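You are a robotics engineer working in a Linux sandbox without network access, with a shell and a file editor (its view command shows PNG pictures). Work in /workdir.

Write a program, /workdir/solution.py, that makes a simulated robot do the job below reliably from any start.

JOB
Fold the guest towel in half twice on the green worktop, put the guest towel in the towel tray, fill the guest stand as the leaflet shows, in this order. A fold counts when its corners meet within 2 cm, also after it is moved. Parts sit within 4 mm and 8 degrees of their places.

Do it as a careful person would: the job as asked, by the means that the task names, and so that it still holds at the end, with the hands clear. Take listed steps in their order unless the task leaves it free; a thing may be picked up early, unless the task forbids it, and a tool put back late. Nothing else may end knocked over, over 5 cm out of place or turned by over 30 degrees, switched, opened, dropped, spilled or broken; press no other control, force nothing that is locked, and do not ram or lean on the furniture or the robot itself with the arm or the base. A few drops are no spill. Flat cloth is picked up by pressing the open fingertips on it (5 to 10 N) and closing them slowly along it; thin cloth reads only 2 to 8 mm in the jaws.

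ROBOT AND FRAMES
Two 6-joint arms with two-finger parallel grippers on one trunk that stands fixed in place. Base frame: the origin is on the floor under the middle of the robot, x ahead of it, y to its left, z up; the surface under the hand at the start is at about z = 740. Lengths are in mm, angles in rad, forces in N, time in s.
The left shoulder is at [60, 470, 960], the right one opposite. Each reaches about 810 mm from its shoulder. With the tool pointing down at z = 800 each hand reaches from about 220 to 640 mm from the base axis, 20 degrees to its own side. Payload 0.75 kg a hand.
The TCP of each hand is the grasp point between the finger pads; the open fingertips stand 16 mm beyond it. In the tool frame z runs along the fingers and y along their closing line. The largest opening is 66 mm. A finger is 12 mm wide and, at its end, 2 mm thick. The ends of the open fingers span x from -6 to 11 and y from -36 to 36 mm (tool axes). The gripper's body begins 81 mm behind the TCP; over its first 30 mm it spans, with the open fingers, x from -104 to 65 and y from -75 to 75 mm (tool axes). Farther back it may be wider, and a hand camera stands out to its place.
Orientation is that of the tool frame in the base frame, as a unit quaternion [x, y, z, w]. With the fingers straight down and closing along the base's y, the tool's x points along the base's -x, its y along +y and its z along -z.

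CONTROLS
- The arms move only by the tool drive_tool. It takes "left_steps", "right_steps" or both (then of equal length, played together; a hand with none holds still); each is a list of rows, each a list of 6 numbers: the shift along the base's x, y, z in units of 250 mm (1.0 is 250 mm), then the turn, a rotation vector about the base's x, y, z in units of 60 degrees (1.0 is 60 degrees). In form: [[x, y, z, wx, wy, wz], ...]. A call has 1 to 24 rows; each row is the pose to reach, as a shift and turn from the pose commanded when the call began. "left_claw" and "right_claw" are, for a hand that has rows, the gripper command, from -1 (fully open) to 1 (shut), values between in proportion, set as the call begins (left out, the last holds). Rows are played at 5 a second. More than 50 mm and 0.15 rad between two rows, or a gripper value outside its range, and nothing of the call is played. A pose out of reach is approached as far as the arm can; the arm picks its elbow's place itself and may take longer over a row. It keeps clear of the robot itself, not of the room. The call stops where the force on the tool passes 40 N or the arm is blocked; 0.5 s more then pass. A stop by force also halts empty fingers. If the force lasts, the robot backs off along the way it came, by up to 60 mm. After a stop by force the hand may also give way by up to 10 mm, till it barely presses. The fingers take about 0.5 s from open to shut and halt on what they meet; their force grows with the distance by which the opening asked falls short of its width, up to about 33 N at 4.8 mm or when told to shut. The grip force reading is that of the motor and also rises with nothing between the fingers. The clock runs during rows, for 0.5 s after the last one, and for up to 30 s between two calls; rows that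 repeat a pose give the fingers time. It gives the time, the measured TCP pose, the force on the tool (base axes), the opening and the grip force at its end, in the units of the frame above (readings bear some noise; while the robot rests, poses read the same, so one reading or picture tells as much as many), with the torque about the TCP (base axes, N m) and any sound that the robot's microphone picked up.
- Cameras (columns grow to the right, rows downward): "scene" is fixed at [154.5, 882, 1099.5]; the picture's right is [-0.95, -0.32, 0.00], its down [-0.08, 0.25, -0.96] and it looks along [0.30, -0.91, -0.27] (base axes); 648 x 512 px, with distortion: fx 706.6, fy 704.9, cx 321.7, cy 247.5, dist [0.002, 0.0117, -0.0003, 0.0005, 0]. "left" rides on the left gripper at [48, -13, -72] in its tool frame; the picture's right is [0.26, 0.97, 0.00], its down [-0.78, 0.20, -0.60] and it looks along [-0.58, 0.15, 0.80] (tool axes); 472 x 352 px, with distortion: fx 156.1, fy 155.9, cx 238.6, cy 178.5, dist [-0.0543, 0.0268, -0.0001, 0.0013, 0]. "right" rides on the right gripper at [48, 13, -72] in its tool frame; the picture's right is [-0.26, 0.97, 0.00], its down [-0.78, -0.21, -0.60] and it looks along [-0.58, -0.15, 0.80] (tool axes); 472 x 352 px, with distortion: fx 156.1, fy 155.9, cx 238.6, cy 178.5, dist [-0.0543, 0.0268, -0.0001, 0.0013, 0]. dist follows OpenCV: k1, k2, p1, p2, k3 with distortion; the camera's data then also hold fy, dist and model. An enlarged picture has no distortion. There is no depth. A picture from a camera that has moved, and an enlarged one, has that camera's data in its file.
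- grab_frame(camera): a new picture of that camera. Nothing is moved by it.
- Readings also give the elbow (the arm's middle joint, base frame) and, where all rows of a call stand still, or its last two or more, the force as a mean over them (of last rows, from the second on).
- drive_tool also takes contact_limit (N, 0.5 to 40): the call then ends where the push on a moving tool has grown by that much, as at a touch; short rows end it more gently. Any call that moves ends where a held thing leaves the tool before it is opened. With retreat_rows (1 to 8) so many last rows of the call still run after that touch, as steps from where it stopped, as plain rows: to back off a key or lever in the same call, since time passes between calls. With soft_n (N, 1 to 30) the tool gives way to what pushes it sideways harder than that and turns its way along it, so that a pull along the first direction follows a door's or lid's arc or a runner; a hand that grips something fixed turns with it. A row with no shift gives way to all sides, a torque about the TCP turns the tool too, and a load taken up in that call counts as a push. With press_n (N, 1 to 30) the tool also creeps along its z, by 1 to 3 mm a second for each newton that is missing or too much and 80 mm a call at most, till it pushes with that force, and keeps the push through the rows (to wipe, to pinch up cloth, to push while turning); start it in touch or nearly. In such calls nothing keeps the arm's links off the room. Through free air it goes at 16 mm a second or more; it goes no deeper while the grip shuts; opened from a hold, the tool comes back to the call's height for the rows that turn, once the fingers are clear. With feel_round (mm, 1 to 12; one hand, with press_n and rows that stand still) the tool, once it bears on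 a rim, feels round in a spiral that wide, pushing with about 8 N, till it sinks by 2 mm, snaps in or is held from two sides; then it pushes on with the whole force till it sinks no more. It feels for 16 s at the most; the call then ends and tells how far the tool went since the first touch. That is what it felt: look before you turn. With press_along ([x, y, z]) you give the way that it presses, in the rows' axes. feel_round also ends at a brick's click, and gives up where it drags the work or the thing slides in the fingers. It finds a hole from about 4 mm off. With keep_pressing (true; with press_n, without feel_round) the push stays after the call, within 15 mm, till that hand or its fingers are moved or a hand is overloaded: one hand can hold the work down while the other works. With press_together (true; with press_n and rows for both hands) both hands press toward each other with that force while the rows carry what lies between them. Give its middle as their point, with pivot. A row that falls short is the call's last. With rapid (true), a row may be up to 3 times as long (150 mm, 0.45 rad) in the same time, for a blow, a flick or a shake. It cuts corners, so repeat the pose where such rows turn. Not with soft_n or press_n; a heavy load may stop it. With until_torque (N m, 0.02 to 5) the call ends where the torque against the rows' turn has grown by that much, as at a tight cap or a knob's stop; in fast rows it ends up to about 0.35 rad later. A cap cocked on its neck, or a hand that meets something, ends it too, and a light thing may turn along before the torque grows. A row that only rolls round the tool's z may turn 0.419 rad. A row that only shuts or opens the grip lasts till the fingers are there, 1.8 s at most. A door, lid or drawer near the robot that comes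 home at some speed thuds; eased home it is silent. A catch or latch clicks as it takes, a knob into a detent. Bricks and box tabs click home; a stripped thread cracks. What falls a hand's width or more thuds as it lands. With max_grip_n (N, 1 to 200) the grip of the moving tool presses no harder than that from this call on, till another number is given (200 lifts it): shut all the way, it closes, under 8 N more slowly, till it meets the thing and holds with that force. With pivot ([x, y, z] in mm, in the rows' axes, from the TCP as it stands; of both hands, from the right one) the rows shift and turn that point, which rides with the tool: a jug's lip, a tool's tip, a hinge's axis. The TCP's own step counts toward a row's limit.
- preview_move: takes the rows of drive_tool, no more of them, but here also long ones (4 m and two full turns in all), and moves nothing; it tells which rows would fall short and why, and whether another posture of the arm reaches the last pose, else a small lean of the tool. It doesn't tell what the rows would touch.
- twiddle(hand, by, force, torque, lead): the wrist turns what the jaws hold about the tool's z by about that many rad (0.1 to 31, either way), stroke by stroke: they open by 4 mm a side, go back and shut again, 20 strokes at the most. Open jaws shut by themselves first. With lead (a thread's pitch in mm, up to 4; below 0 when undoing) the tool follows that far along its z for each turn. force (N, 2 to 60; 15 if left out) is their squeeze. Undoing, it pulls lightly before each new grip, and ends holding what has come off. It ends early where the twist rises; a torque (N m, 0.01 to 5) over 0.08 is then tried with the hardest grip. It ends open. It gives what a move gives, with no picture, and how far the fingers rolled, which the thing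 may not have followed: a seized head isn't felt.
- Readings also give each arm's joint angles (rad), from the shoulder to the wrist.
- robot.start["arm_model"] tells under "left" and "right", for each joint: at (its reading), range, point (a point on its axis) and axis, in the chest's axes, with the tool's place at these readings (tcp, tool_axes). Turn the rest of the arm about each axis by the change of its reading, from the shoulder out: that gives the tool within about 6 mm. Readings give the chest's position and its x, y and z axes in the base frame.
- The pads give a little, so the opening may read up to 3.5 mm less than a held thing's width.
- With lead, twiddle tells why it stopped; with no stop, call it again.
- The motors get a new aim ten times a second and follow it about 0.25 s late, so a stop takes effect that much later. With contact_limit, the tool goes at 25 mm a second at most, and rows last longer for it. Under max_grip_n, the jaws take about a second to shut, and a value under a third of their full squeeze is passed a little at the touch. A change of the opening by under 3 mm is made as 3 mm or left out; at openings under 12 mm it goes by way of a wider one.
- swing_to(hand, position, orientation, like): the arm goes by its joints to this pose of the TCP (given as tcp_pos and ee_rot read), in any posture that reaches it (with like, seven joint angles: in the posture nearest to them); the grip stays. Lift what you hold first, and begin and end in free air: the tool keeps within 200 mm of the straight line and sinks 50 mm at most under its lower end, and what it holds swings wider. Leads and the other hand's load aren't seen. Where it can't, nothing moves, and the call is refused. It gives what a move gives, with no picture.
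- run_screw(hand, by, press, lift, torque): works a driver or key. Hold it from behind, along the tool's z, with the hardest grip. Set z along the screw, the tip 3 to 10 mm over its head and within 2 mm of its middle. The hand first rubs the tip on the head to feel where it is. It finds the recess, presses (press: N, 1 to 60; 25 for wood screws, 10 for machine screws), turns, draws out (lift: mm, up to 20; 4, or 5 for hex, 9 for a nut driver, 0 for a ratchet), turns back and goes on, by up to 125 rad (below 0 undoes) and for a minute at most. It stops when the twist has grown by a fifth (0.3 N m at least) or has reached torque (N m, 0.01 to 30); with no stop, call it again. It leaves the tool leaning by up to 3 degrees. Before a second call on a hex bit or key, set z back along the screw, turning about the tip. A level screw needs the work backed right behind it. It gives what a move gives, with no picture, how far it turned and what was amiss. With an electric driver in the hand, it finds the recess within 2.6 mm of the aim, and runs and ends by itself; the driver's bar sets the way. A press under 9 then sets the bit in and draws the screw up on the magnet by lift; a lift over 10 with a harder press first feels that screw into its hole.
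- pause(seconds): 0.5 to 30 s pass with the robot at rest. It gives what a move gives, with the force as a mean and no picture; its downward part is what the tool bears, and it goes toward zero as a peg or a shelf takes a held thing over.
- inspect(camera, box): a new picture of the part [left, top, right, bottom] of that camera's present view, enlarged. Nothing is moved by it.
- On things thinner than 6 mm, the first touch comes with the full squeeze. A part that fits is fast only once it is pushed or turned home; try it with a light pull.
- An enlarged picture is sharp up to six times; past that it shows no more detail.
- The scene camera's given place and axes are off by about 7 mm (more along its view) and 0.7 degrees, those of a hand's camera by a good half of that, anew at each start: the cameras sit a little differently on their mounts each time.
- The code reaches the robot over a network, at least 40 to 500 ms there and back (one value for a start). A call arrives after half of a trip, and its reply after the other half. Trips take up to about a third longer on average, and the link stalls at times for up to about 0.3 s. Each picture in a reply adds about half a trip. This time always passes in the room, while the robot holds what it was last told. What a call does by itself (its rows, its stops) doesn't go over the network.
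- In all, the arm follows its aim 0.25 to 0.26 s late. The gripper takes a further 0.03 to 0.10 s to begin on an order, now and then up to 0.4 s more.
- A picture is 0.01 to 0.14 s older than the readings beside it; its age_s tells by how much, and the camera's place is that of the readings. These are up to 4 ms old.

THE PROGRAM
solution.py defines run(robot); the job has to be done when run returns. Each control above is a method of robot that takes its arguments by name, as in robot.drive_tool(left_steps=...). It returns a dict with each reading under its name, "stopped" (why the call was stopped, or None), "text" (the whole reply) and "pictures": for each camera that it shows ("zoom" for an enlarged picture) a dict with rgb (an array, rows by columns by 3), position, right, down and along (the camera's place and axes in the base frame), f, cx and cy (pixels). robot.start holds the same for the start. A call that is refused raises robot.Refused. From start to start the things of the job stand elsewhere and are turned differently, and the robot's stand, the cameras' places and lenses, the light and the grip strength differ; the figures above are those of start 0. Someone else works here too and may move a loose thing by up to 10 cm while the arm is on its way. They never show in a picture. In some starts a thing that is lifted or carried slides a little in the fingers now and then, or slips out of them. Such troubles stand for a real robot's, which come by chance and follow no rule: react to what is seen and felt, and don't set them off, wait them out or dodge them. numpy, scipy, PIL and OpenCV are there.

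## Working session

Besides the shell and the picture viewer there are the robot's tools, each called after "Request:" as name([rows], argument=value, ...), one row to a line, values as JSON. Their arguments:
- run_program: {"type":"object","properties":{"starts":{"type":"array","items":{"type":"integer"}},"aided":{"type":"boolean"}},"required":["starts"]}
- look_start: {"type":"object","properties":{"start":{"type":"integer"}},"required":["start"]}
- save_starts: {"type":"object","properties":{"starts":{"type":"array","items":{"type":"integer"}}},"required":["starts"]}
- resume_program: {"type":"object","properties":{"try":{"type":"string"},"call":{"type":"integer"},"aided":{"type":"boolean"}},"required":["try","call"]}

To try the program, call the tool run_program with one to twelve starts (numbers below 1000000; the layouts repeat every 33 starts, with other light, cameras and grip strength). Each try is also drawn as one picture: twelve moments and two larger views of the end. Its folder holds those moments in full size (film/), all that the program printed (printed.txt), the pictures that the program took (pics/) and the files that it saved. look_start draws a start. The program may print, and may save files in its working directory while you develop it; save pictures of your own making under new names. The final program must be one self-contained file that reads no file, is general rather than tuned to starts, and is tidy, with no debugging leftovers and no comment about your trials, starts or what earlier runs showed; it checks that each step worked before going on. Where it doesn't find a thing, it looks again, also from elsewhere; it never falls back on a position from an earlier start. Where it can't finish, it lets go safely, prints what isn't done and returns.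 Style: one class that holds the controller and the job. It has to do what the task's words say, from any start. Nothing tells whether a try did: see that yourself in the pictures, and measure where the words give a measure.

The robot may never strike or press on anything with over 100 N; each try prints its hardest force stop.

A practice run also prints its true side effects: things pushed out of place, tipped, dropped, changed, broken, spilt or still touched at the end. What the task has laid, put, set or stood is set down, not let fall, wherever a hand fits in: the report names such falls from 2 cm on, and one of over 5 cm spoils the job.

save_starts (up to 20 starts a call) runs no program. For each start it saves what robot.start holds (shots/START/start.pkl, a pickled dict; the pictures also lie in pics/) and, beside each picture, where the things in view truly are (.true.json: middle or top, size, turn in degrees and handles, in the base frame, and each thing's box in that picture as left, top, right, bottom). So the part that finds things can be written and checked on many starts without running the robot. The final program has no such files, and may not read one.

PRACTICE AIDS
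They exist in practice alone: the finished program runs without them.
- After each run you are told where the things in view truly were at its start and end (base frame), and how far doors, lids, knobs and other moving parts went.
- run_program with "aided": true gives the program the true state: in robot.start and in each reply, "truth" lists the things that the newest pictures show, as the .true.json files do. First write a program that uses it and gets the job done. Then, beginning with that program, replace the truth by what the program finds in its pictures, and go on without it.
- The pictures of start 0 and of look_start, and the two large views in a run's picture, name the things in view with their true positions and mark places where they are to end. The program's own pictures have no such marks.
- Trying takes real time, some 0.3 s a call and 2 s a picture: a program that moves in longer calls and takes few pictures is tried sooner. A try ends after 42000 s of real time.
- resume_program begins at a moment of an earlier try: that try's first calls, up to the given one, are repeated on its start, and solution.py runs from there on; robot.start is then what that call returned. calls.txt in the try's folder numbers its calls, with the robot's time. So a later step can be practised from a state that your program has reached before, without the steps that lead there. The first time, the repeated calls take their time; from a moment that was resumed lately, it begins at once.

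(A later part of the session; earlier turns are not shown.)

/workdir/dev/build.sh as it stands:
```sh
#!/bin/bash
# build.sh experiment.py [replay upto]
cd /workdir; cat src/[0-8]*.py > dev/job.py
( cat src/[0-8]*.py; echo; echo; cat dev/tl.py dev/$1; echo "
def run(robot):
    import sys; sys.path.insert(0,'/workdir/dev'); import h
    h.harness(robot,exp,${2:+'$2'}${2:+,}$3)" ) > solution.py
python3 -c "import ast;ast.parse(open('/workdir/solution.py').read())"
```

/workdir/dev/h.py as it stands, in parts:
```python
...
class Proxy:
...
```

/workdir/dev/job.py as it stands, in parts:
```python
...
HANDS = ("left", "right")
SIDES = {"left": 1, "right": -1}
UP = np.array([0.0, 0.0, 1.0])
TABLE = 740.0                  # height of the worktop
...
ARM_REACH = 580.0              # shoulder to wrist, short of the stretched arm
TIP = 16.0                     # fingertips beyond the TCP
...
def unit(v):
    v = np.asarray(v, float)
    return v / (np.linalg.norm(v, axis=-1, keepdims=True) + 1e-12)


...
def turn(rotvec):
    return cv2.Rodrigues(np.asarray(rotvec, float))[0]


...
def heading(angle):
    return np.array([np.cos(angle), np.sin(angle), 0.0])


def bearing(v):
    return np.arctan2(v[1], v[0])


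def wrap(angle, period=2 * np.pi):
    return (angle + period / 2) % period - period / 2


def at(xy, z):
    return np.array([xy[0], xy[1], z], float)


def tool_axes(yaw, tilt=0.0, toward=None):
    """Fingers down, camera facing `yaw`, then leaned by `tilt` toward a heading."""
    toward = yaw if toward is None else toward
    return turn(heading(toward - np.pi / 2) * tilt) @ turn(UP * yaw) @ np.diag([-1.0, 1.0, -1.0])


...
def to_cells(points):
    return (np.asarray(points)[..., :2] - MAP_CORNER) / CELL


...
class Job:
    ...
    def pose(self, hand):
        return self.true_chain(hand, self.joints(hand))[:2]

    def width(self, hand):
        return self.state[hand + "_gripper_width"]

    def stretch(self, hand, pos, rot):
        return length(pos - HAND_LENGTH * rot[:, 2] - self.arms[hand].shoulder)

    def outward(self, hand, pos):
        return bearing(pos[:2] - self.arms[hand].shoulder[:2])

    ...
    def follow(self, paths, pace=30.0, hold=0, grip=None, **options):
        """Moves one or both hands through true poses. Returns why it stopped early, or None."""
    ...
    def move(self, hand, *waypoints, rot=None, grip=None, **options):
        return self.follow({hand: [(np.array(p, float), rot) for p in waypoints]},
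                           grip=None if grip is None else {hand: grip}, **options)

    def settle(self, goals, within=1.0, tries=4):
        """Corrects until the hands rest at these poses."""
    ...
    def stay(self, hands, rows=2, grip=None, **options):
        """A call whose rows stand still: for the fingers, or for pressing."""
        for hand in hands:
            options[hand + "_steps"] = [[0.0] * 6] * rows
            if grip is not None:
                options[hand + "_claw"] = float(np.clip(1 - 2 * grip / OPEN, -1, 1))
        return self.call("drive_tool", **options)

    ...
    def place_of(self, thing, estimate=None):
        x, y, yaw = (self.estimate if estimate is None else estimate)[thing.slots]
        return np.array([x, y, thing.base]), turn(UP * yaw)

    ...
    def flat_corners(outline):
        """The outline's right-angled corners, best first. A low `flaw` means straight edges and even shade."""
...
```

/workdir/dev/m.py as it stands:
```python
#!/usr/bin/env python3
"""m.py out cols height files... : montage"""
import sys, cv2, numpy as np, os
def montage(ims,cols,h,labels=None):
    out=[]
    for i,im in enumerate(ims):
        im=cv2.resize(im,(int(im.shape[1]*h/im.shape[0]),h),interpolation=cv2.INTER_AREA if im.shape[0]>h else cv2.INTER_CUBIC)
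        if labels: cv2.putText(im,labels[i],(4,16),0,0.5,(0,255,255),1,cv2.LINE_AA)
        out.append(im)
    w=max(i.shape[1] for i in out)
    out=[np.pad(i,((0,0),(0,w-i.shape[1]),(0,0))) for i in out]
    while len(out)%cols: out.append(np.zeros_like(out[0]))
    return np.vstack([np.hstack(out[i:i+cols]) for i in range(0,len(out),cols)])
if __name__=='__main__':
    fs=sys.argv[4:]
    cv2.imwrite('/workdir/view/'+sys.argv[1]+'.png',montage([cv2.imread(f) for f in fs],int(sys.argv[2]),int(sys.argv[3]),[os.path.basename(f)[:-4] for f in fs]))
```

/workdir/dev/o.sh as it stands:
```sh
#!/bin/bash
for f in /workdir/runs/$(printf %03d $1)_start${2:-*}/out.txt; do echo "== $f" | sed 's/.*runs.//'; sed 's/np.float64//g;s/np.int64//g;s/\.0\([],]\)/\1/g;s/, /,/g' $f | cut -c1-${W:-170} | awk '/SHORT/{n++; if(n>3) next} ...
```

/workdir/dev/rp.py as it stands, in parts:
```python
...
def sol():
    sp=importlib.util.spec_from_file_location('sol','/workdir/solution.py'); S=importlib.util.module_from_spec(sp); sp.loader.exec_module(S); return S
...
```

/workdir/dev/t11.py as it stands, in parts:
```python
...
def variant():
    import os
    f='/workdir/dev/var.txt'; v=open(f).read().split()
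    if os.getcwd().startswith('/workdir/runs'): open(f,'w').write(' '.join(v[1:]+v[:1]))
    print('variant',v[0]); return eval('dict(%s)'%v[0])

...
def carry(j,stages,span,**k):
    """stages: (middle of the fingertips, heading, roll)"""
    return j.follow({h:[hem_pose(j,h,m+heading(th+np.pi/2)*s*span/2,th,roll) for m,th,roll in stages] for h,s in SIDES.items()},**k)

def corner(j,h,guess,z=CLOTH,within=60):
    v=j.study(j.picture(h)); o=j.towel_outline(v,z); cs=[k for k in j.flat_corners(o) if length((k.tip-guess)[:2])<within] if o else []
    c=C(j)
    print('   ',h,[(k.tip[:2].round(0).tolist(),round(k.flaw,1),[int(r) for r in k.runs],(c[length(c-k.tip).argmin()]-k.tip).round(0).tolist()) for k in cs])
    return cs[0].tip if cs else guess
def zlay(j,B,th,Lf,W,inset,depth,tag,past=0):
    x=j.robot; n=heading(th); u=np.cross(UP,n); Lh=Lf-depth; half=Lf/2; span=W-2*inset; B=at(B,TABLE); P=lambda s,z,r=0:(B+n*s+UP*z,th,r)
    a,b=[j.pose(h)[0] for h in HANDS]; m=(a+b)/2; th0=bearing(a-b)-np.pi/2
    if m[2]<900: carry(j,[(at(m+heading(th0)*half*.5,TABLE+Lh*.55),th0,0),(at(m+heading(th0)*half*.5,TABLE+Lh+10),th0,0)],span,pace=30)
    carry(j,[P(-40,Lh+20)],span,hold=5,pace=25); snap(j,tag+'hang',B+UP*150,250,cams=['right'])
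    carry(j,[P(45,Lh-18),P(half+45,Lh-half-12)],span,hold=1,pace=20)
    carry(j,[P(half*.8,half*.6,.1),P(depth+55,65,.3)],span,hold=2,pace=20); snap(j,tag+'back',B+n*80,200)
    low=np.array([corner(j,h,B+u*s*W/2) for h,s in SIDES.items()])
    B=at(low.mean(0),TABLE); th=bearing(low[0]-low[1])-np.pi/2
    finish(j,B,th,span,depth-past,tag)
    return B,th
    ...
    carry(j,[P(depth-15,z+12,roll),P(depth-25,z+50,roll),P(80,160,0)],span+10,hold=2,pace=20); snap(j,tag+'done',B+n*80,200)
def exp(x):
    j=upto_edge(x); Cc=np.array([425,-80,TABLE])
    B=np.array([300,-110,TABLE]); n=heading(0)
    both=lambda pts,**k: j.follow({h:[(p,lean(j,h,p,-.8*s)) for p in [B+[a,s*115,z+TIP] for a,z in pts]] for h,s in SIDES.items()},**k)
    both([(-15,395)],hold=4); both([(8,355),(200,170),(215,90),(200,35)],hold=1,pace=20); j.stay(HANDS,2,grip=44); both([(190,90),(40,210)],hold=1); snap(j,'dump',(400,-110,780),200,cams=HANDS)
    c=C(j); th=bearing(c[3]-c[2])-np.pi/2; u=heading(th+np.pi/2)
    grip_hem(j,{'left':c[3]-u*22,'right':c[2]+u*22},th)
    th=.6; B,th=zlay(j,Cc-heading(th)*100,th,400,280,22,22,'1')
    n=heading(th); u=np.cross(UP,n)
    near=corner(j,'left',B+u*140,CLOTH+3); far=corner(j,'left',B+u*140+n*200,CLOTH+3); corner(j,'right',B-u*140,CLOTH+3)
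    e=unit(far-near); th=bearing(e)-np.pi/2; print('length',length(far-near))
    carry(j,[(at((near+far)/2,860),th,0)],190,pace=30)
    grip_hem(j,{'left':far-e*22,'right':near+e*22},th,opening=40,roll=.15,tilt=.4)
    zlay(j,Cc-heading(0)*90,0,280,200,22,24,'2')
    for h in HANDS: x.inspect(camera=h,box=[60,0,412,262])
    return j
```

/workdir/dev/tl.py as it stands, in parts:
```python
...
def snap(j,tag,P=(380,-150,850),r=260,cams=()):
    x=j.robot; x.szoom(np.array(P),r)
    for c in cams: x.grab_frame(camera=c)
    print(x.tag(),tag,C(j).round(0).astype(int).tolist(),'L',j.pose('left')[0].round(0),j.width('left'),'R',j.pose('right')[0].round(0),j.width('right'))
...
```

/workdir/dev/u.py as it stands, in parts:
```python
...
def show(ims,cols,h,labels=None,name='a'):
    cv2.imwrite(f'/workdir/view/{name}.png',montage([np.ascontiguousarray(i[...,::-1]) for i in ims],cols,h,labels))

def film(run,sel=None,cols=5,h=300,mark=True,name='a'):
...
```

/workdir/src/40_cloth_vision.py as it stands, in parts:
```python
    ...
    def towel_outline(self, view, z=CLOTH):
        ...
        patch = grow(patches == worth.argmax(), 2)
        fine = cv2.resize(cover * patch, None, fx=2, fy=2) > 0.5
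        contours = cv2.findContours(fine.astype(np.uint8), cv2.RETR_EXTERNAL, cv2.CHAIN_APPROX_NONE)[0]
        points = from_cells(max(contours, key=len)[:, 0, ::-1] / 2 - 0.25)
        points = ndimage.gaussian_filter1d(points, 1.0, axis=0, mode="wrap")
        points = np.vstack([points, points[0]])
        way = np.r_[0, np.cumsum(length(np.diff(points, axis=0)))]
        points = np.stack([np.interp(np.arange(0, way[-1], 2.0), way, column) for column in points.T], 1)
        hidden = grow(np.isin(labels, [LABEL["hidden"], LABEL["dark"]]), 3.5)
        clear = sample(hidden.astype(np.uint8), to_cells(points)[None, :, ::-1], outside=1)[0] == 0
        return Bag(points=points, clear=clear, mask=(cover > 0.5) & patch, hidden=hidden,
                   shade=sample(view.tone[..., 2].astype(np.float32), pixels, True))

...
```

View /workdir/view/a.png

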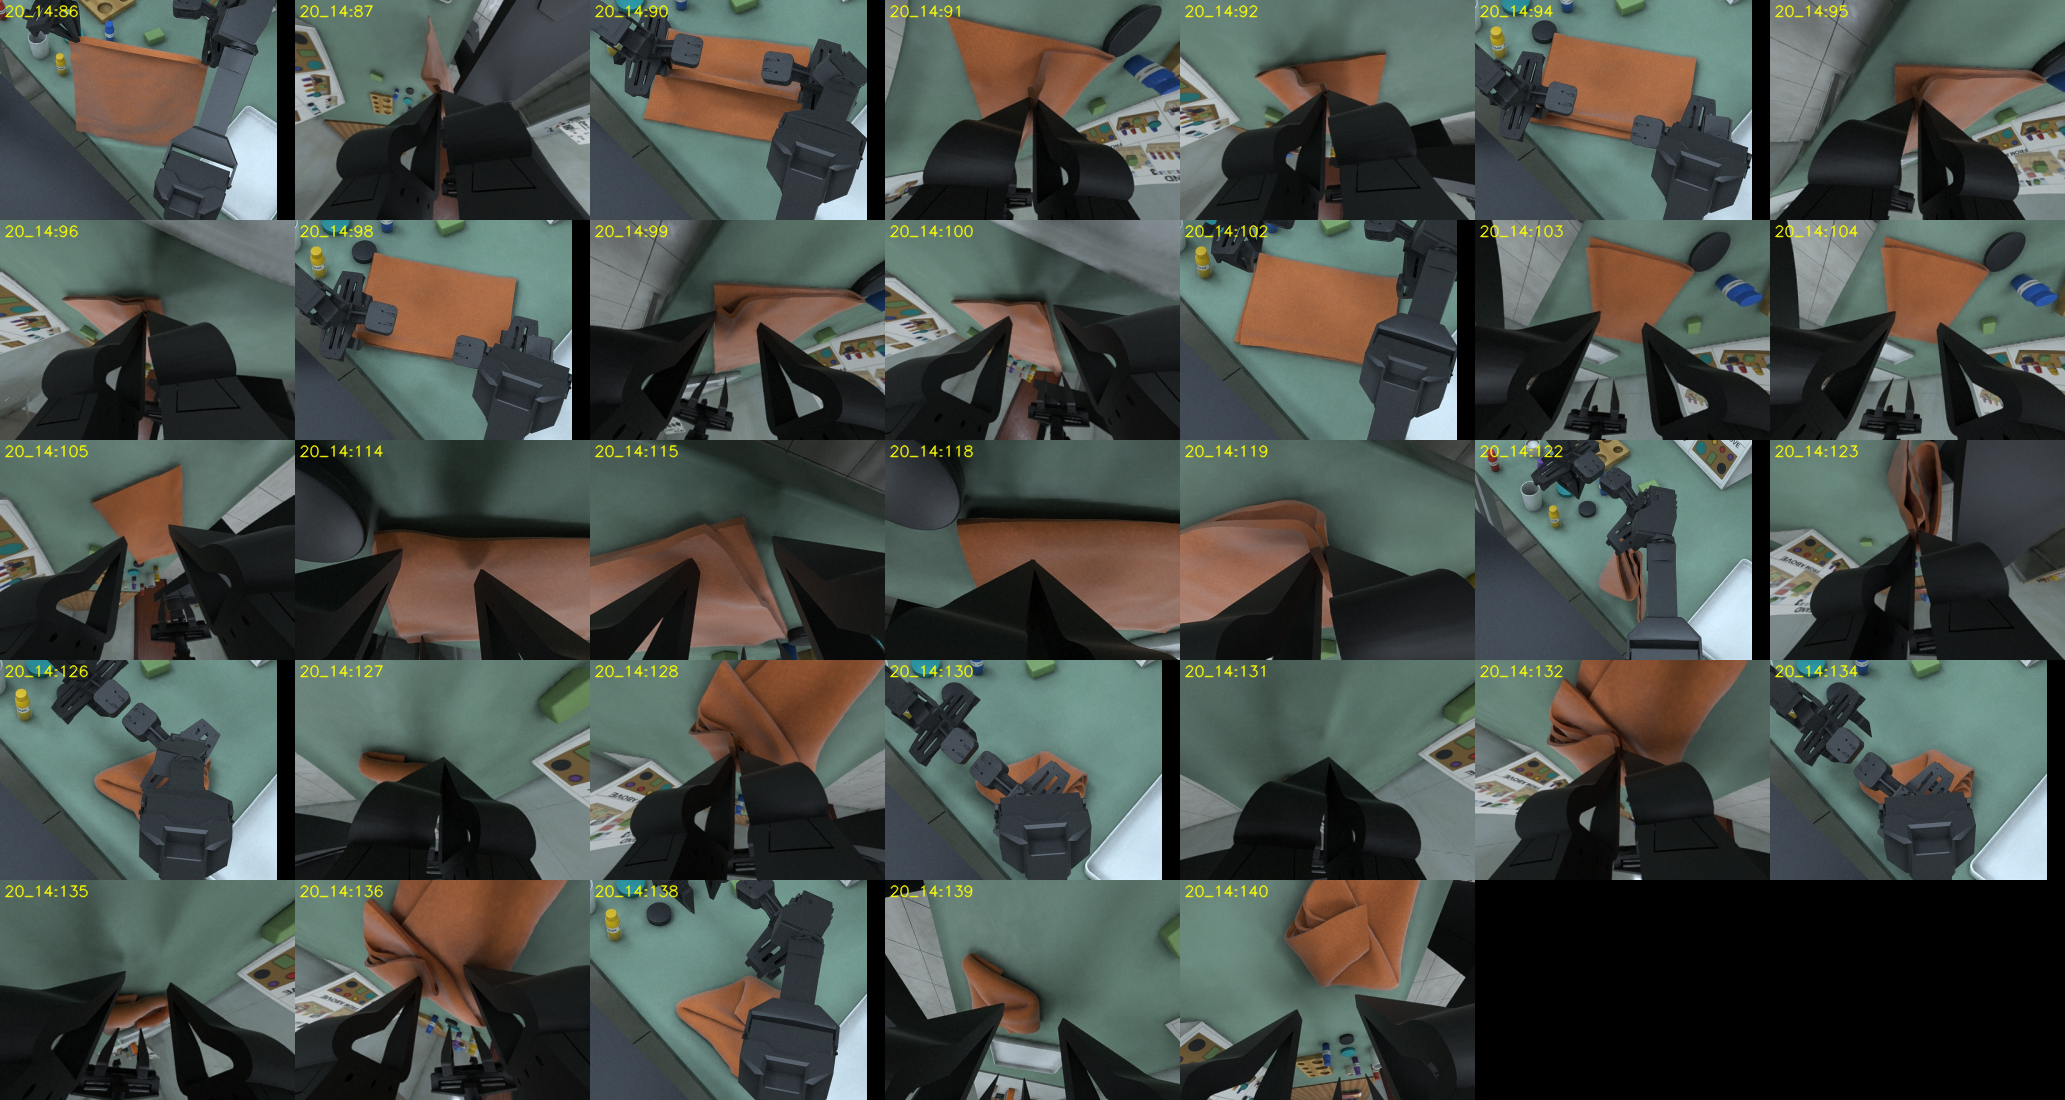

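```bash
cd /workdir/dev; cat > d1.py <<'E'
from rp import *; import u
S=sol(); got=[]
o0=S.Job.towel_outline
def o1(j,v,z=744):
    o=o0(j,v,z); got.append((len(j.robot.log),v,o,j.flat_corners(o) if o else [])); return o
S.Job.towel_outline=o1
x=h.Proxy(None,sys.argv[1],None)
with contextlib.redirect_stdout(io.StringIO()):
    try: S.exp(x)
    except h.EndOfLog: pass
ims=[];lab=[]
for i,v,o,cs in got:
    if i not in eval(sys.argv[2]): continue
    pal=np.array([(0,160,0),(200,200,200),(160,255,0),(0,160,160),(0,0,255),(160,0,200),(255,0,0),(255,128,0),(150,100,40),(255,255,0),(60,60,60),(0,0,0)],np.uint8)
    ims.append(pal[v.labels]); lab.append(str(i))
    if o:
        im=np.dstack([o.mask*200,o.hidden*90,o.mask*0]).astype(np.uint8); im=cv2.resize(im,None,fx=2,fy=2)
        for p,c in zip(o.points,o.clear): cv2.circle(im,tuple((S.to_cells(p)[::-1]*2).astype(int)),1,(255,255,255) if c else (0,0,255))
        c=(S.to_cells(o.points.mean(0))*2).astype(int); ims.append(im[max(c[0]-200,0):c[0]+200,c[1]-260:c[1]+260][::-1,::-1]); lab.append('')
    print(i,[(k.tip[:2].round(),round(k.flaw,1)) for k in cs])
u.show(ims,4,330,lab)
E
python3 d1.py 20_14 '[91,92,103,105]'
```

```text
91 [(array([266.,  -1.]), np.float64(2.4))]
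92 []
103 [(array([265.,   1.]), np.float64(7.3))]
105 []
```

View /workdir/view/a.png

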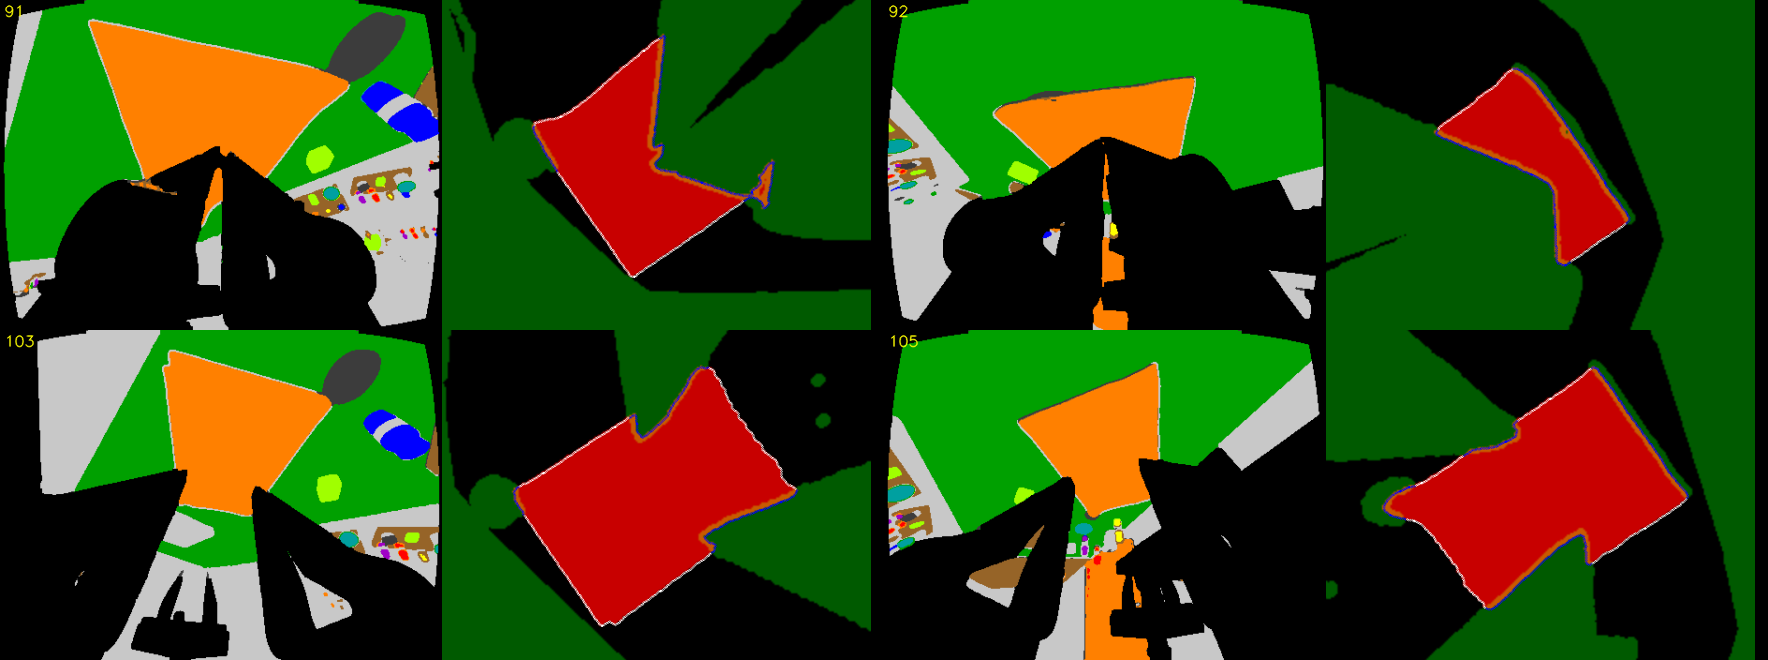

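```bash
cd /workdir/dev; sed -i 's/hidden = grow(np.isin(labels, \[LABEL\["hidden"\], LABEL\["dark"\]\]), 3.5)/hidden = grow(labels == LABEL["hidden"], 3.5)/' ../src/40_cloth_vision.py
sed -i "s/inset,depth,tag,past=0/inset,depth,tag,past=0/; s/400,280,22,22,'1'/400,280,22,24,'1'/" t11.py
./build.sh t11.py 20_14 92; python3 rp.py 20_14 92 | tail -2
```

```text
    left [([266.0, -1.0], np.float64(2.4), [120, 120], [-1.0, 1.0, 3.0])]
    right [([421.0, -229.0], np.float64(4.7), [120, 88], [2.0, 1.0, 4.0])]
```

Request:
resume_program(try="020_start14", call=92, aided=true)

```text
start 14: the program ran to its end; ended at 218 s after 45 calls; force stops 0; side effects: none; picture: runs/021_start14/film.png
truly, at the start (base frame, mm): guest towel middle [505.0, -153.0, 764.0], its own corners [[419.0, -134.0, 743.0], [492.0, -215.0, 743.0], [624.0, -237.0, 743.0], [432.0, -121.0, 789.0]], 23% lying open; green worktop top [624.0, -47.0, 740.0], turned -94.0 degrees; towel tray top [473.0, -384.0, 744.0], turned -85.0 degrees; cotton pot middle [448.0, 397.0, 761.0], turned 57.0 degrees; guest tumbler middle [327.0, 248.0, 776.0], turned 176.0 degrees; wrapped guest soap middle [587.0, 59.0, 754.0], turned -108.0 degrees; blue miniature middle [494.0, 144.0, 777.0], turned -106.0 degrees; yellow miniature middle [327.0, 153.0, 777.0], turned -177.0 degrees; red miniature middle [327.0, 425.0, 777.0], turned 93.0 degrees; purple miniature middle [408.0, 302.0, 777.0], turned 169.0 degrees; pot lid middle [420.0, 128.0, 747.0], turned -172.0 degrees; tumbler cover middle [427.0, 223.0, 747.0], turned -85.0 degrees; guest stand middle [587.0, 301.0, 751.0], turned -94.0 degrees; towel tray middle [473.0, -384.0, 752.0], turned -85.0 degrees
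truly, at the end (base frame, mm): guest towel middle [405.0, -104.0, 752.0], its own corners [[347.0, -197.0, 751.0], [334.0, -201.0, 743.0], [361.0, -209.0, 743.0], [342.0, -197.0, 758.0]], 28% lying open; green worktop top [624.0, -47.0, 740.0], turned -94.0 degrees; towel tray top [473.0, -384.0, 744.0], turned -85.0 degrees; cotton pot middle [448.0, 397.0, 761.0], turned 57.0 degrees; guest tumbler middle [327.0, 248.0, 776.0], turned 176.0 degrees; wrapped guest soap middle [587.0, 59.0, 754.0], turned -108.0 degrees; blue miniature middle [494.0, 144.0, 777.0], turned -106.0 degrees; yellow miniature middle [327.0, 153.0, 777.0], turned -177.0 degrees; red miniature middle [327.0, 425.0, 777.0], turned 93.0 degrees; purple miniature middle [408.0, 302.0, 777.0], turned 169.0 degrees; pot lid middle [390.0, 179.0, 747.0], turned 173.0 degrees; tumbler cover middle [427.0, 223.0, 747.0], turned -85.0 degrees; towel tray middle [473.0, -384.0, 752.0], turned -85.0 degrees; guest stand middle [587.0, 301.0, 751.0], turned -94.0 degrees
```

```bash
cd /workdir/dev; W=250 N=17 ./o.sh 21; python3 -c "
from u import *
film(['21_14'],sel=lambda q:q['i']>101,cols=6,h=260,mark=False)"
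```

```text
021_start14/out.txt
    right [([421,-229],(4.7),[120,88],[2,1,4])]
[96 t170 r66] 1end [[263,-1,743],[423,-229,744],[438,-220,763],[279,10,757]] L [291.  -2. 774.] 3.7 R [ 424. -210.  773.] 2.5
[100 t173 r80] 1open [[263,-1,743],[422,-230,742],[430,-223,753],[271,1,757]] L [291.  -1. 774.] 43.7 R [ 426. -213.  773.] 44.2
[102 t176 r94] 1done [[263,-1,743],[419,-232,744],[426,-225,753],[266,-2,749]] L [335.  33. 909.] 43.7 R [ 487. -174.  914.] 44.2
    left [([266,1],(3.0),[120,120],[-2,-2,3])]
    left [([431,114],(4.5),[120,60],[-165,-117,9])]
    right [([419,-231],(5.2),[120,120],[-0,-1,4])]
length 200.76448825831406
[116 t193 r139] grip [[3.4,0.1,11.6],[-0.9,3.2,-1.8]] [[5.7,-0.3,1.1],[-0.5,5.8,-1.2]] [3,9] [{},{0: [19,5,1],3: [17,8,-5]}]
[120 t200 r166] 2hang [[293,-183,1031],[302,-203,770],[309,-211,782],[294,-181,1043]] L [ 294.    3. 1037.] 3.0 R [ 295. -162. 1038.] 5.5
[123 t206 r199] 2back [[409,-183,813],[334,-203,743],[362,-210,743],[406,-180,824]] L [411.   5. 820.] 3.0 R [ 409. -165.  822.] 5.3
    left [([324,-13],(8.4),[114,120],[10,-190,3])]
    right []
[129 t210 r227] 2end [[356,-197,768],[329,-201,743],[357,-209,743],[351,-195,780]] L [341. -12. 778.] 3.0 R [ 352. -178.  778.] 5.3
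[133 t214 r244] 2open [[342,-196,755],[330,-201,743],[357,-209,743],[338,-197,768]] L [342. -12. 778.] 43.9 R [ 352. -179.  777.] 44.4
[135 t218 r250] 2done [[343,-197,751],[330,-201,743],[357,-209,743],[338,-197,758]] L [403.  -6. 910.] 43.9 R [ 416. -176.  912.] 44.4
[137 t218 r251] end
```

View /workdir/view/a.png

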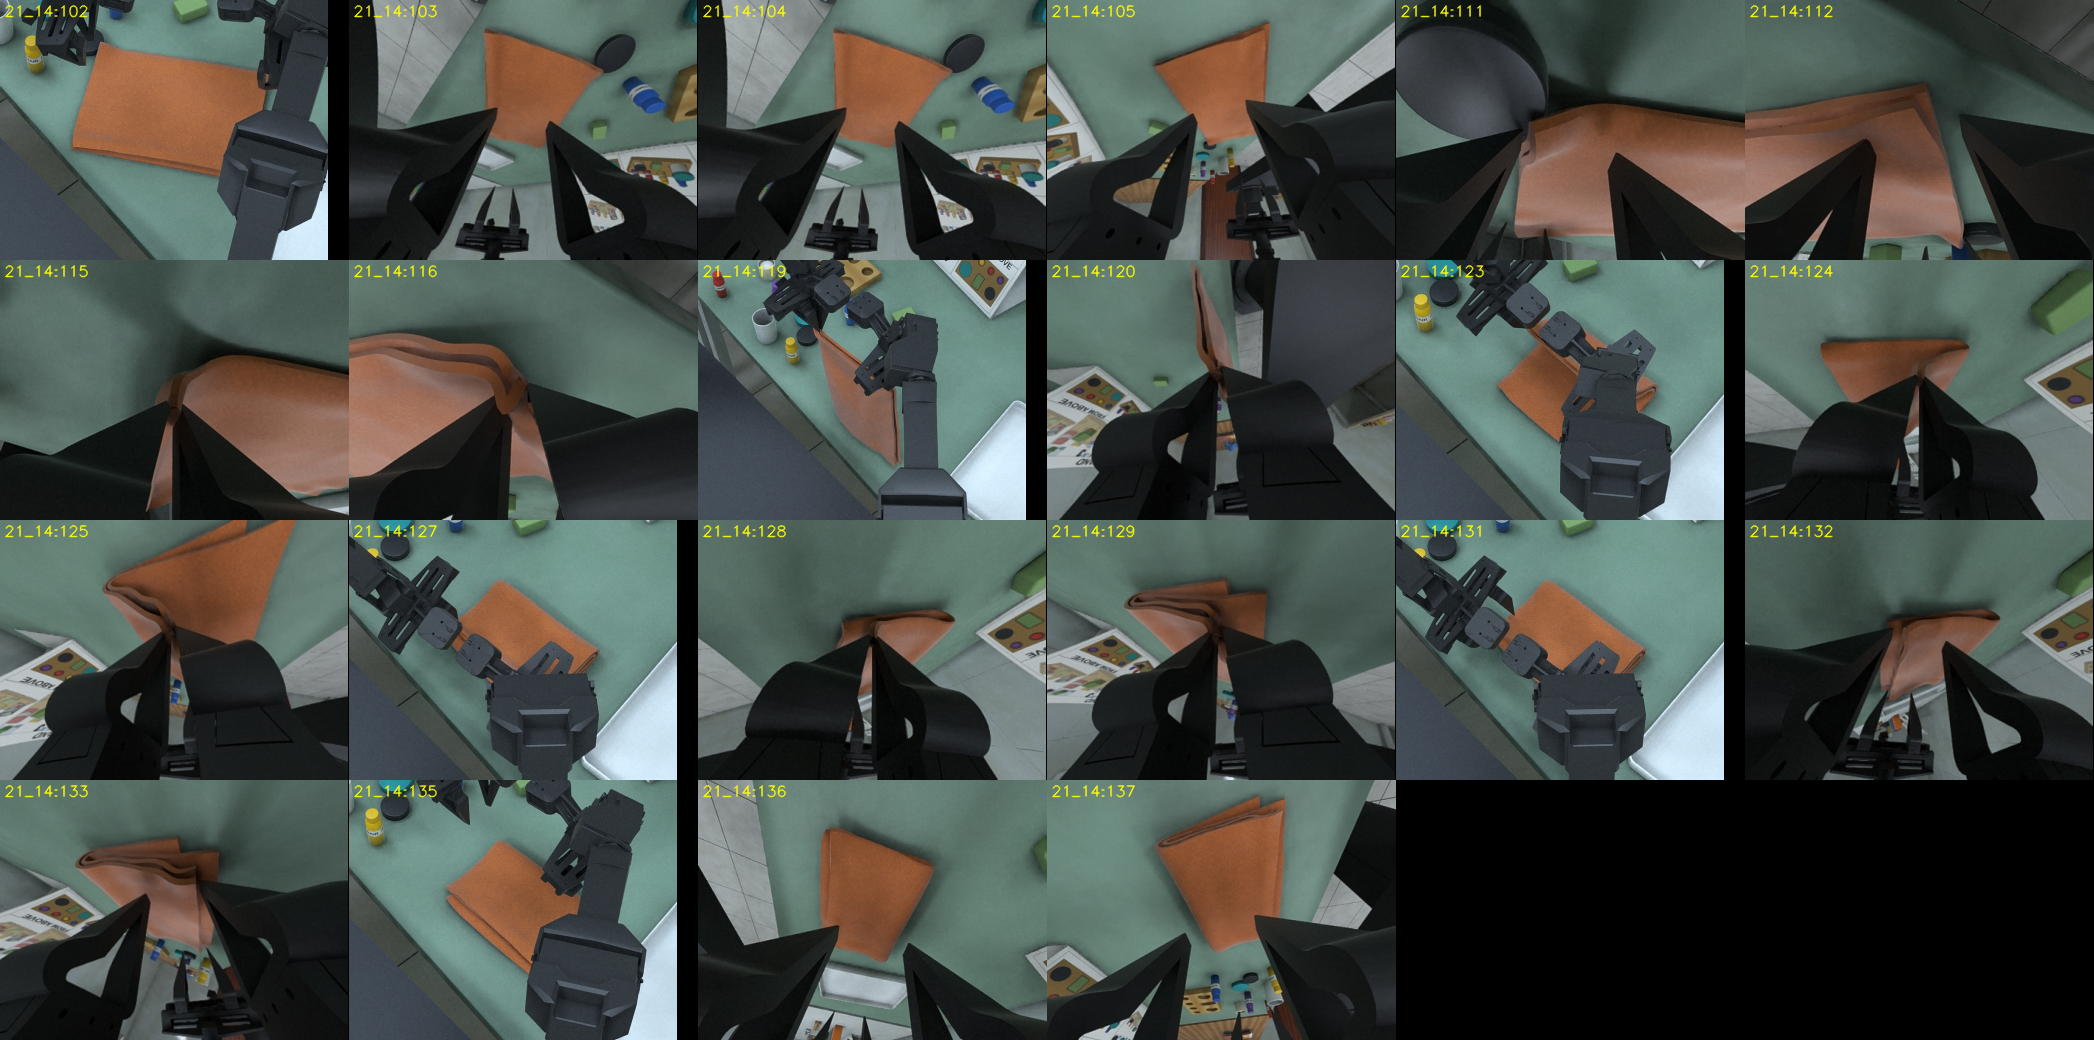

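```bash
cd /workdir/dev; python3 - <<'E'
s=open('t11.py').read()
s=s.replace('def exp(x):','def upto_grip2(x):').replace("""    zlay(j,Cc-heading(0)*90,0,280,200,22,24,'2')
    for h in HANDS: x.inspect(camera=h,box=[60,0,412,262])
""","")
s+='''
def rlay(j,B,th,Lf,W,inset,depth,tag,z=18,land=24,roll=0):
    """bottom edge at the far side"""
    x=j.robot; n=heading(th); u=np.cross(UP,n); Lh=Lf-depth; half=Lf/2; span=W-2*inset; B=at(B,TABLE); P=lambda s,z,r=0:(B-n*s+UP*z,th,r)
    a,b=[j.pose(h)[0] for h in HANDS]; m=(a+b)/2; th0=bearing(a-b)-np.pi/2
    if m[2]<900: carry(j,[(at(m+heading(th0)*half*.5,TABLE+Lh*.55),th0,0),(at(m+heading(th0)*half*.5,TABLE+Lh+20),th0,0)],span,pace=30)
    carry(j,[P(-40,Lh+25)],span,hold=5,pace=25); snap(j,tag+'hang',B+UP*150,250)
    carry(j,[P(45,Lh-18),P(half+45,Lh-half-12)],span,hold=1,pace=20); snap(j,tag+'fwd',B-n*80,200)
    carry(j,[P(half*.8,half*.6),P(depth+40,55)],span,hold=2,pace=20); snap(j,tag+'back',B-n*80,200)
    low=np.array([corner(j,h,B+u*s*W/2) for h,s in SIDES.items()])
    B=at(low.mean(0),TABLE); th=bearing(low[0]-low[1])-np.pi/2; n=heading(th)
    carry(j,[P(land+20,z+15,roll),P(land,z,roll)],span,hold=1,pace=12); snap(j,tag+'end',B-n*80,200,cams=HANDS)
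    j.stay(HANDS,2,grip=44); snap(j,tag+'open',B-n*80,200,cams=HANDS)
    carry(j,[P(land-15,z+12,roll),P(land-25,z+50,roll),P(60,160,0)],span+10,hold=2,pace=20); snap(j,tag+'done',B-n*80,200)
    return B,th
def exp(x):
    j=upto_grip2(x)
    B,th=rlay(j,np.array([460,-100,0]),-.1,280,200,22,24,'2',z=24)
    for h in HANDS: x.inspect(camera=h,box=[60,0,412,262])
    j.B,j.th=B,th
    return j
'''
open('t12.py','w').write(s)
E
./build.sh t12.py 21_14 116; python3 rp.py 21_14 116 | tail -1
```

```text
[116 t193 r8] grip [[3.4, 0.1, 11.6], [-0.9, 3.2, -1.8]] [[5.7, -0.3, 1.1], [-0.5, 5.8, -1.2]] [3.0, 9.0] [{}, {0: [19.0, 5.0, 1.0], 3: [17.0, 8.0, -5.0]}]
```

Request:
resume_program(try="021_start14", call=116, aided=true)

```text
start 14: the program ran to its end; ended at 226 s after 21 calls; force stops 0; side effects: none; picture: runs/022_start14/film.png
truly, at the start (base frame, mm): guest towel middle [505.0, -153.0, 764.0], its own corners [[419.0, -134.0, 743.0], [492.0, -215.0, 743.0], [624.0, -237.0, 743.0], [432.0, -121.0, 789.0]], 23% lying open; green worktop top [624.0, -47.0, 740.0], turned -94.0 degrees; towel tray top [473.0, -384.0, 744.0], turned -85.0 degrees; cotton pot middle [448.0, 397.0, 761.0], turned 57.0 degrees; guest tumbler middle [327.0, 248.0, 776.0], turned 176.0 degrees; wrapped guest soap middle [587.0, 59.0, 754.0], turned -108.0 degrees; blue miniature middle [494.0, 144.0, 777.0], turned -106.0 degrees; yellow miniature middle [327.0, 153.0, 777.0], turned -177.0 degrees; red miniature middle [327.0, 425.0, 777.0], turned 93.0 degrees; purple miniature middle [408.0, 302.0, 777.0], turned 169.0 degrees; pot lid middle [420.0, 128.0, 747.0], turned -172.0 degrees; tumbler cover middle [427.0, 223.0, 747.0], turned -85.0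 degrees; guest stand middle [587.0, 301.0, 751.0], turned -94.0 degrees; towel tray middle [473.0, -384.0, 752.0], turned -85.0 degrees
truly, at the end (base frame, mm): guest towel middle [410.0, -133.0, 752.0], its own corners [[444.0, -230.0, 771.0], [467.0, -236.0, 744.0], [461.0, -240.0, 752.0], [467.0, -236.0, 763.0]], 26% lying open; green worktop top [624.0, -47.0, 740.0], turned -94.0 degrees; towel tray top [473.0, -384.0, 744.0], turned -85.0 degrees; cotton pot middle [448.0, 397.0, 761.0], turned 57.0 degrees; guest tumbler middle [327.0, 248.0, 776.0], turned 176.0 degrees; wrapped guest soap middle [587.0, 59.0, 754.0], turned -108.0 degrees; blue miniature middle [494.0, 144.0, 777.0], turned -106.0 degrees; yellow miniature middle [327.0, 153.0, 777.0], turned -177.0 degrees; red miniature middle [327.0, 425.0, 777.0], turned 93.0 degrees; purple miniature middle [408.0, 302.0, 777.0], turned 169.0 degrees; pot lid middle [390.0, 179.0, 747.0], turned 173.0 degrees; tumbler cover middle [427.0, 223.0, 747.0], turned -85.0 degrees; towel tray middle [473.0, -384.0, 752.0], turned -85.0 degrees; guest stand middle [587.0, 301.0, 751.0], turned -94.0 degrees; leaflet middle [867.0, 110.0, 873.0], turned -100.0 degrees
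```

```bash
cd /workdir/dev; W=250 N=10 ./o.sh 22; python3 -c "
from u import *
film(['22_14'],sel=lambda q:q['i']>116,cols=5,h=300,mark=False)"
```

```text
022_start14/out.txt
[116 t193 r9] grip [[3.4,0.1,11.6],[-0.9,3.2,-1.8]] [[5.7,-0.3,1.1],[-0.5,5.8,-1.2]] [3,9] [{},{0: [19,5,1],3: [17,8,-5]}]
[119 t209 r64] 2hang [[489,-207,1029],[498,-231,768],[505,-238,780],[490,-205,1039]] L [ 502.  -16. 1034.] 3.0 R [ 493. -187. 1038.] 5.5
[121 t213 r86] 2fwd [[259,-182,861],[449,-234,744],[442,-238,753],[260,-180,872]] L [281.   5. 864.] 3.0 R [ 264. -166.  868.] 5.5
[123 t216 r101] 2back [[381,-194,798],[449,-234,744],[442,-238,753],[382,-192,808]] L [404. -10. 810.] 3.0 R [ 386. -177.  806.] 5.5
    left [([505,-47],(10.3),[120,68],[-56,-187,4])]
    right [([451,-235],(3.9),[120,120],[-2,2,4])]
[129 t220 r124] 2end [[424,-231,770],[465,-237,744],[456,-240,761],[424,-229,780]] L [472. -50. 773.] 2.8 R [ 431. -213.  780.] 5.5
[133 t222 r136] 2open [[437,-227,774],[462,-236,744],[457,-239,755],[447,-228,784]] L [473. -49. 772.] 43.7 R [ 432. -213.  779.] 43.7
[135 t225 r144] 2done [[440,-230,771],[463,-236,744],[457,-240,752],[463,-236,763]] L [448. -42. 912.] 43.9 R [ 397. -210.  914.] 43.7
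[137 t225 r145] end
```

View /workdir/view/a.png

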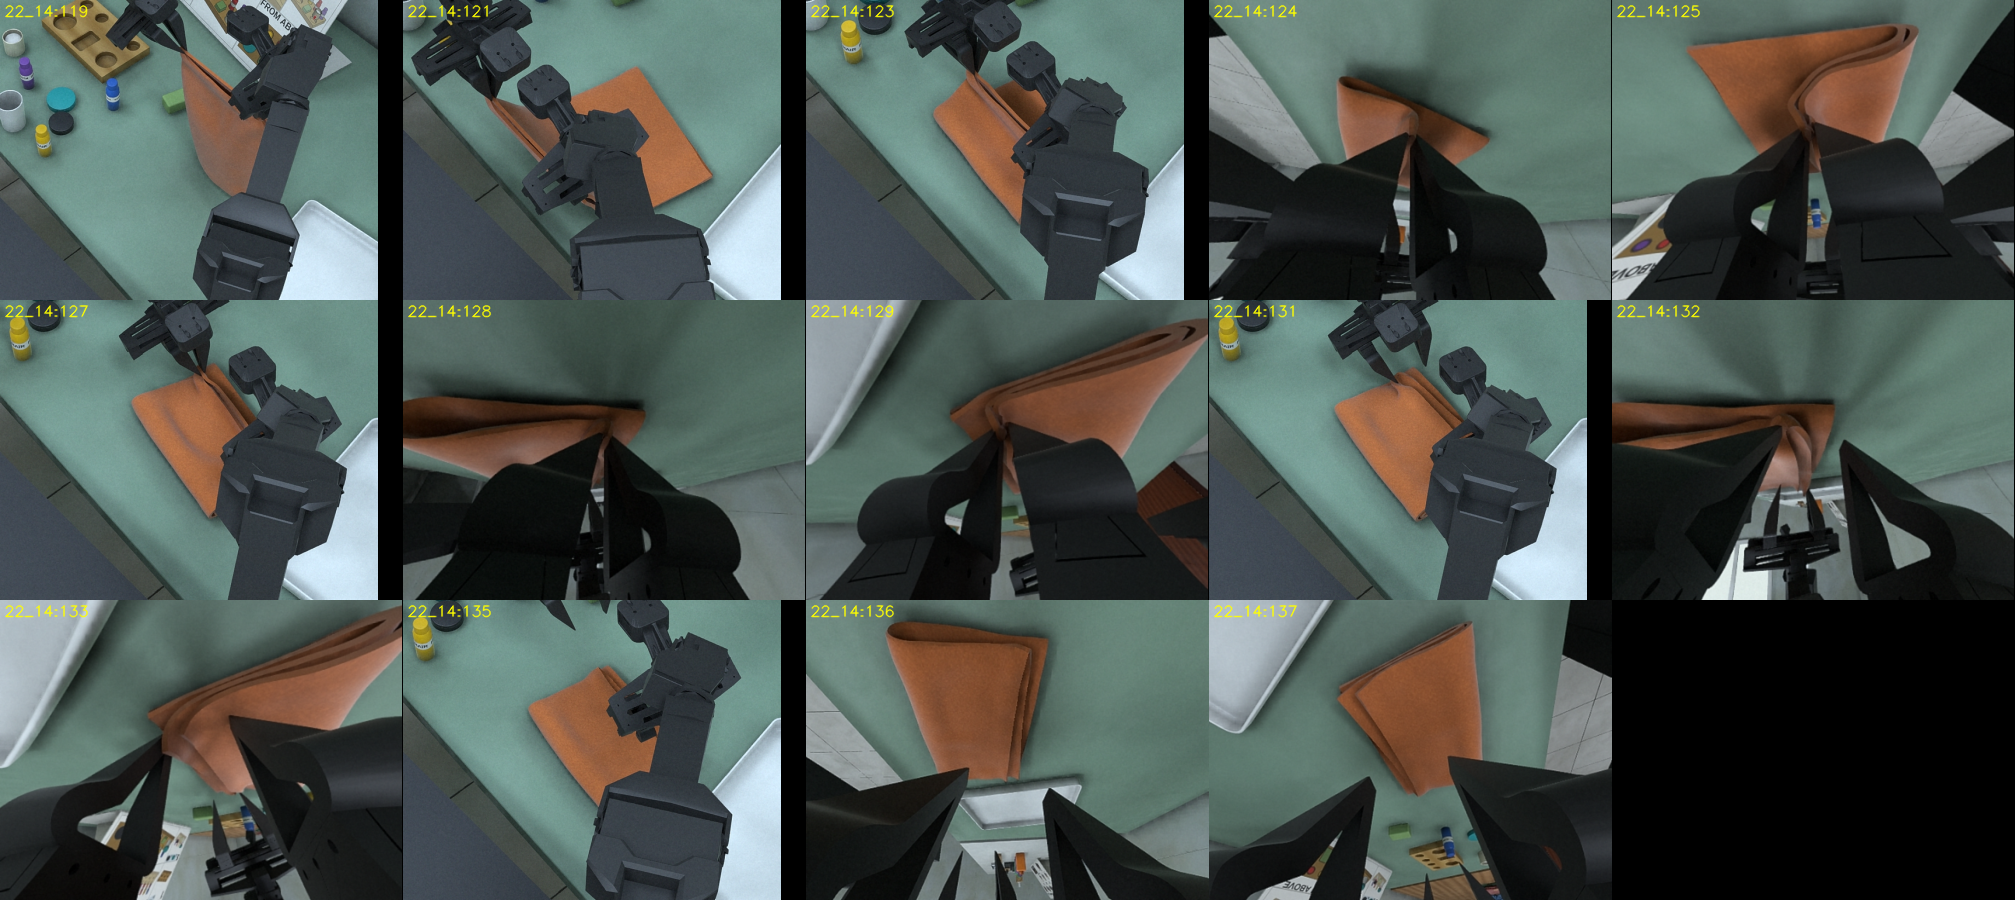

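```bash
cd /workdir/dev; sed 's/^def exp(x):/def upto_pack(x):/' t12.py > t13.py; cat >> t13.py <<'E'
def exp(x):
    j=upto_pack(x); V=variant(); h='right'
    n=heading(j.th); u=np.cross(UP,n)
    far=corner(j,h,j.B-u*100,755); near=corner(j,h,j.B-u*100-n*140,755); n=unit(far-near); u=np.cross(UP,n)
    j.follow({'left':[(np.array([300,230,920.]),tool_axes(-1.2,.6))]},pace=45)
    T,Rt=j.place_of(j.things['tray']); ax=Rt[:,1]*np.sign(Rt[0,1]); print('tray',T,ax)
    if V['side']=='open': E=(far+near)/2; inw=u; Lf=200; to=ax; yaw=-np.pi/2
    else: E=near+u*100; inw=n; Lf=140; to=np.cross(UP,ax); yaw=np.pi/2 if V.get('y',1)>0 else -np.pi/2
    if V['side']=='open': to=V.get('to',1)*ax
    def pose(tip,th,roll): 
        R=turn(np.cross(heading(th),UP)*roll)@tool_axes(th+yaw); 
        for k in np.arange(0,1,.03):
            R2=turn(np.cross(heading(j.outward(h,tip)),UP)*k)@R
            if j.stretch(h,tip-TIP*R2[:,2],R2)<ARM_REACH: break
        return tip-TIP*R2[:,2],R2
    th=bearing(inw); op=V.get('op',50); roll=V.get('roll',.25)
    p,R=pose(at(E,TABLE)+inw*(op/2*np.cos(roll)-6)+UP*op/2*np.sin(roll),th,roll)
    j.follow({h:[(p+UP*100,R),(p+UP*30,R)]},grip={h:op},hold=1); j.settle({h:(p+UP*30,R)},1.5); j.move(h,p+UP*8,rot=R,pace=8,hold=1)
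    opt=dict(press_n=7,press_along=[0,0,-1]); j.stay([h],7,**opt); a=j.pose(h)[0]-p; x.grab_frame(camera=h)
    j.stay([h],2,grip=0,**opt); print('grip',a,j.pose(h)[0]-p,j.width(h)); x.grab_frame(camera=h)
    Lh=Lf-30; E=at(E,TABLE)
    j.follow({h:[pose(E+inw*30+UP*50,th,roll),pose(E+inw*Lf*.4+UP*Lh*.7,th,0),pose(E+inw*Lf*.6+UP*(Lh+55),th,0)]},hold=2,pace=20); snap(j,'lift',E+UP*80,200,cams=HANDS)
    th2=th+wrap(bearing(to)-th); B=T+to*Lf/2+UP*4
    j.follow({h:[pose(B+to*15+UP*(Lh+50),th2,0)]},hold=4,pace=25); snap(j,'over',T+UP*80,220)
    j.follow({h:[pose(B+to*15+UP*(Lh+8),th2,0),pose(B-to*50+UP*(Lh-22),th2,roll),pose(B-to*Lh*.8+UP*Lh*.35,th2,roll),pose(B-to*(Lf-25)+UP*22,th2,roll)]},hold=2,pace=15); snap(j,'down',T,200,cams=[h])
    j.stay([h],2,grip=op); snap(j,'open',T,200,cams=[h]); p,R=j.pose(h)
    j.follow({h:[(p-to*8+UP*25,R),(p-to*15+UP*60,R),pose(T+UP*200,th2,0)]},hold=2,pace=20); snap(j,'done',T,200,cams=[h])
E
echo "side='open' side='crease'" > var.txt; ./build.sh t13.py 22_14 137; python3 rp.py 22_14 137 | tail -1
```

```text
variant side='open'
```

Request:
resume_program(try="022_start14", call=137, aided=true)

```text
start 14: the program ran to its end; ended at 271 s after 26 calls; force stops 0; side effects: none; picture: runs/023_start14/film.png
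truly, at the start (base frame, mm): guest towel middle [505.0, -153.0, 764.0], its own corners [[419.0, -134.0, 743.0], [492.0, -215.0, 743.0], [624.0, -237.0, 743.0], [432.0, -121.0, 789.0]], 23% lying open; green worktop top [624.0, -47.0, 740.0], turned -94.0 degrees; towel tray top [473.0, -384.0, 744.0], turned -85.0 degrees; cotton pot middle [448.0, 397.0, 761.0], turned 57.0 degrees; guest tumbler middle [327.0, 248.0, 776.0], turned 176.0 degrees; wrapped guest soap middle [587.0, 59.0, 754.0], turned -108.0 degrees; blue miniature middle [494.0, 144.0, 777.0], turned -106.0 degrees; yellow miniature middle [327.0, 153.0, 777.0], turned -177.0 degrees; red miniature middle [327.0, 425.0, 777.0], turned 93.0 degrees; purple miniature middle [408.0, 302.0, 777.0], turned 169.0 degrees; pot lid middle [420.0, 128.0, 747.0], turned -172.0 degrees; tumbler cover middle [427.0, 223.0, 747.0], turned -85.0 degrees; guest stand middle [587.0, 301.0, 751.0], turned -94.0 degrees; towel tray middle [473.0, -384.0, 752.0], turned -85.0 degrees
truly, at the end (base frame, mm): guest towel middle [452.0, -383.0, 756.0], its own corners [[363.0, -445.0, 769.0], [368.0, -463.0, 748.0], [365.0, -459.0, 755.0], [368.0, -464.0, 765.0]], 26% lying open; green worktop top [624.0, -47.0, 740.0], turned -94.0 degrees; towel tray top [473.0, -384.0, 744.0], turned -85.0 degrees; cotton pot middle [448.0, 397.0, 761.0], turned 57.0 degrees; guest tumbler middle [327.0, 248.0, 776.0], turned 176.0 degrees; wrapped guest soap middle [587.0, 59.0, 754.0], turned -108.0 degrees; blue miniature middle [494.0, 144.0, 777.0], turned -106.0 degrees; yellow miniature middle [327.0, 153.0, 777.0], turned -177.0 degrees; red miniature middle [327.0, 425.0, 777.0], turned 93.0 degrees; purple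 miniature middle [408.0, 302.0, 777.0], turned 169.0 degrees; pot lid middle [390.0, 179.0, 747.0], turned 173.0 degrees; tumbler cover middle [427.0, 223.0, 747.0], turned -85.0 degrees; towel tray middle [473.0, -384.0, 752.0], turned -85.0 degrees; guest stand middle [587.0, 301.0, 751.0], turned -94.0 degrees
```

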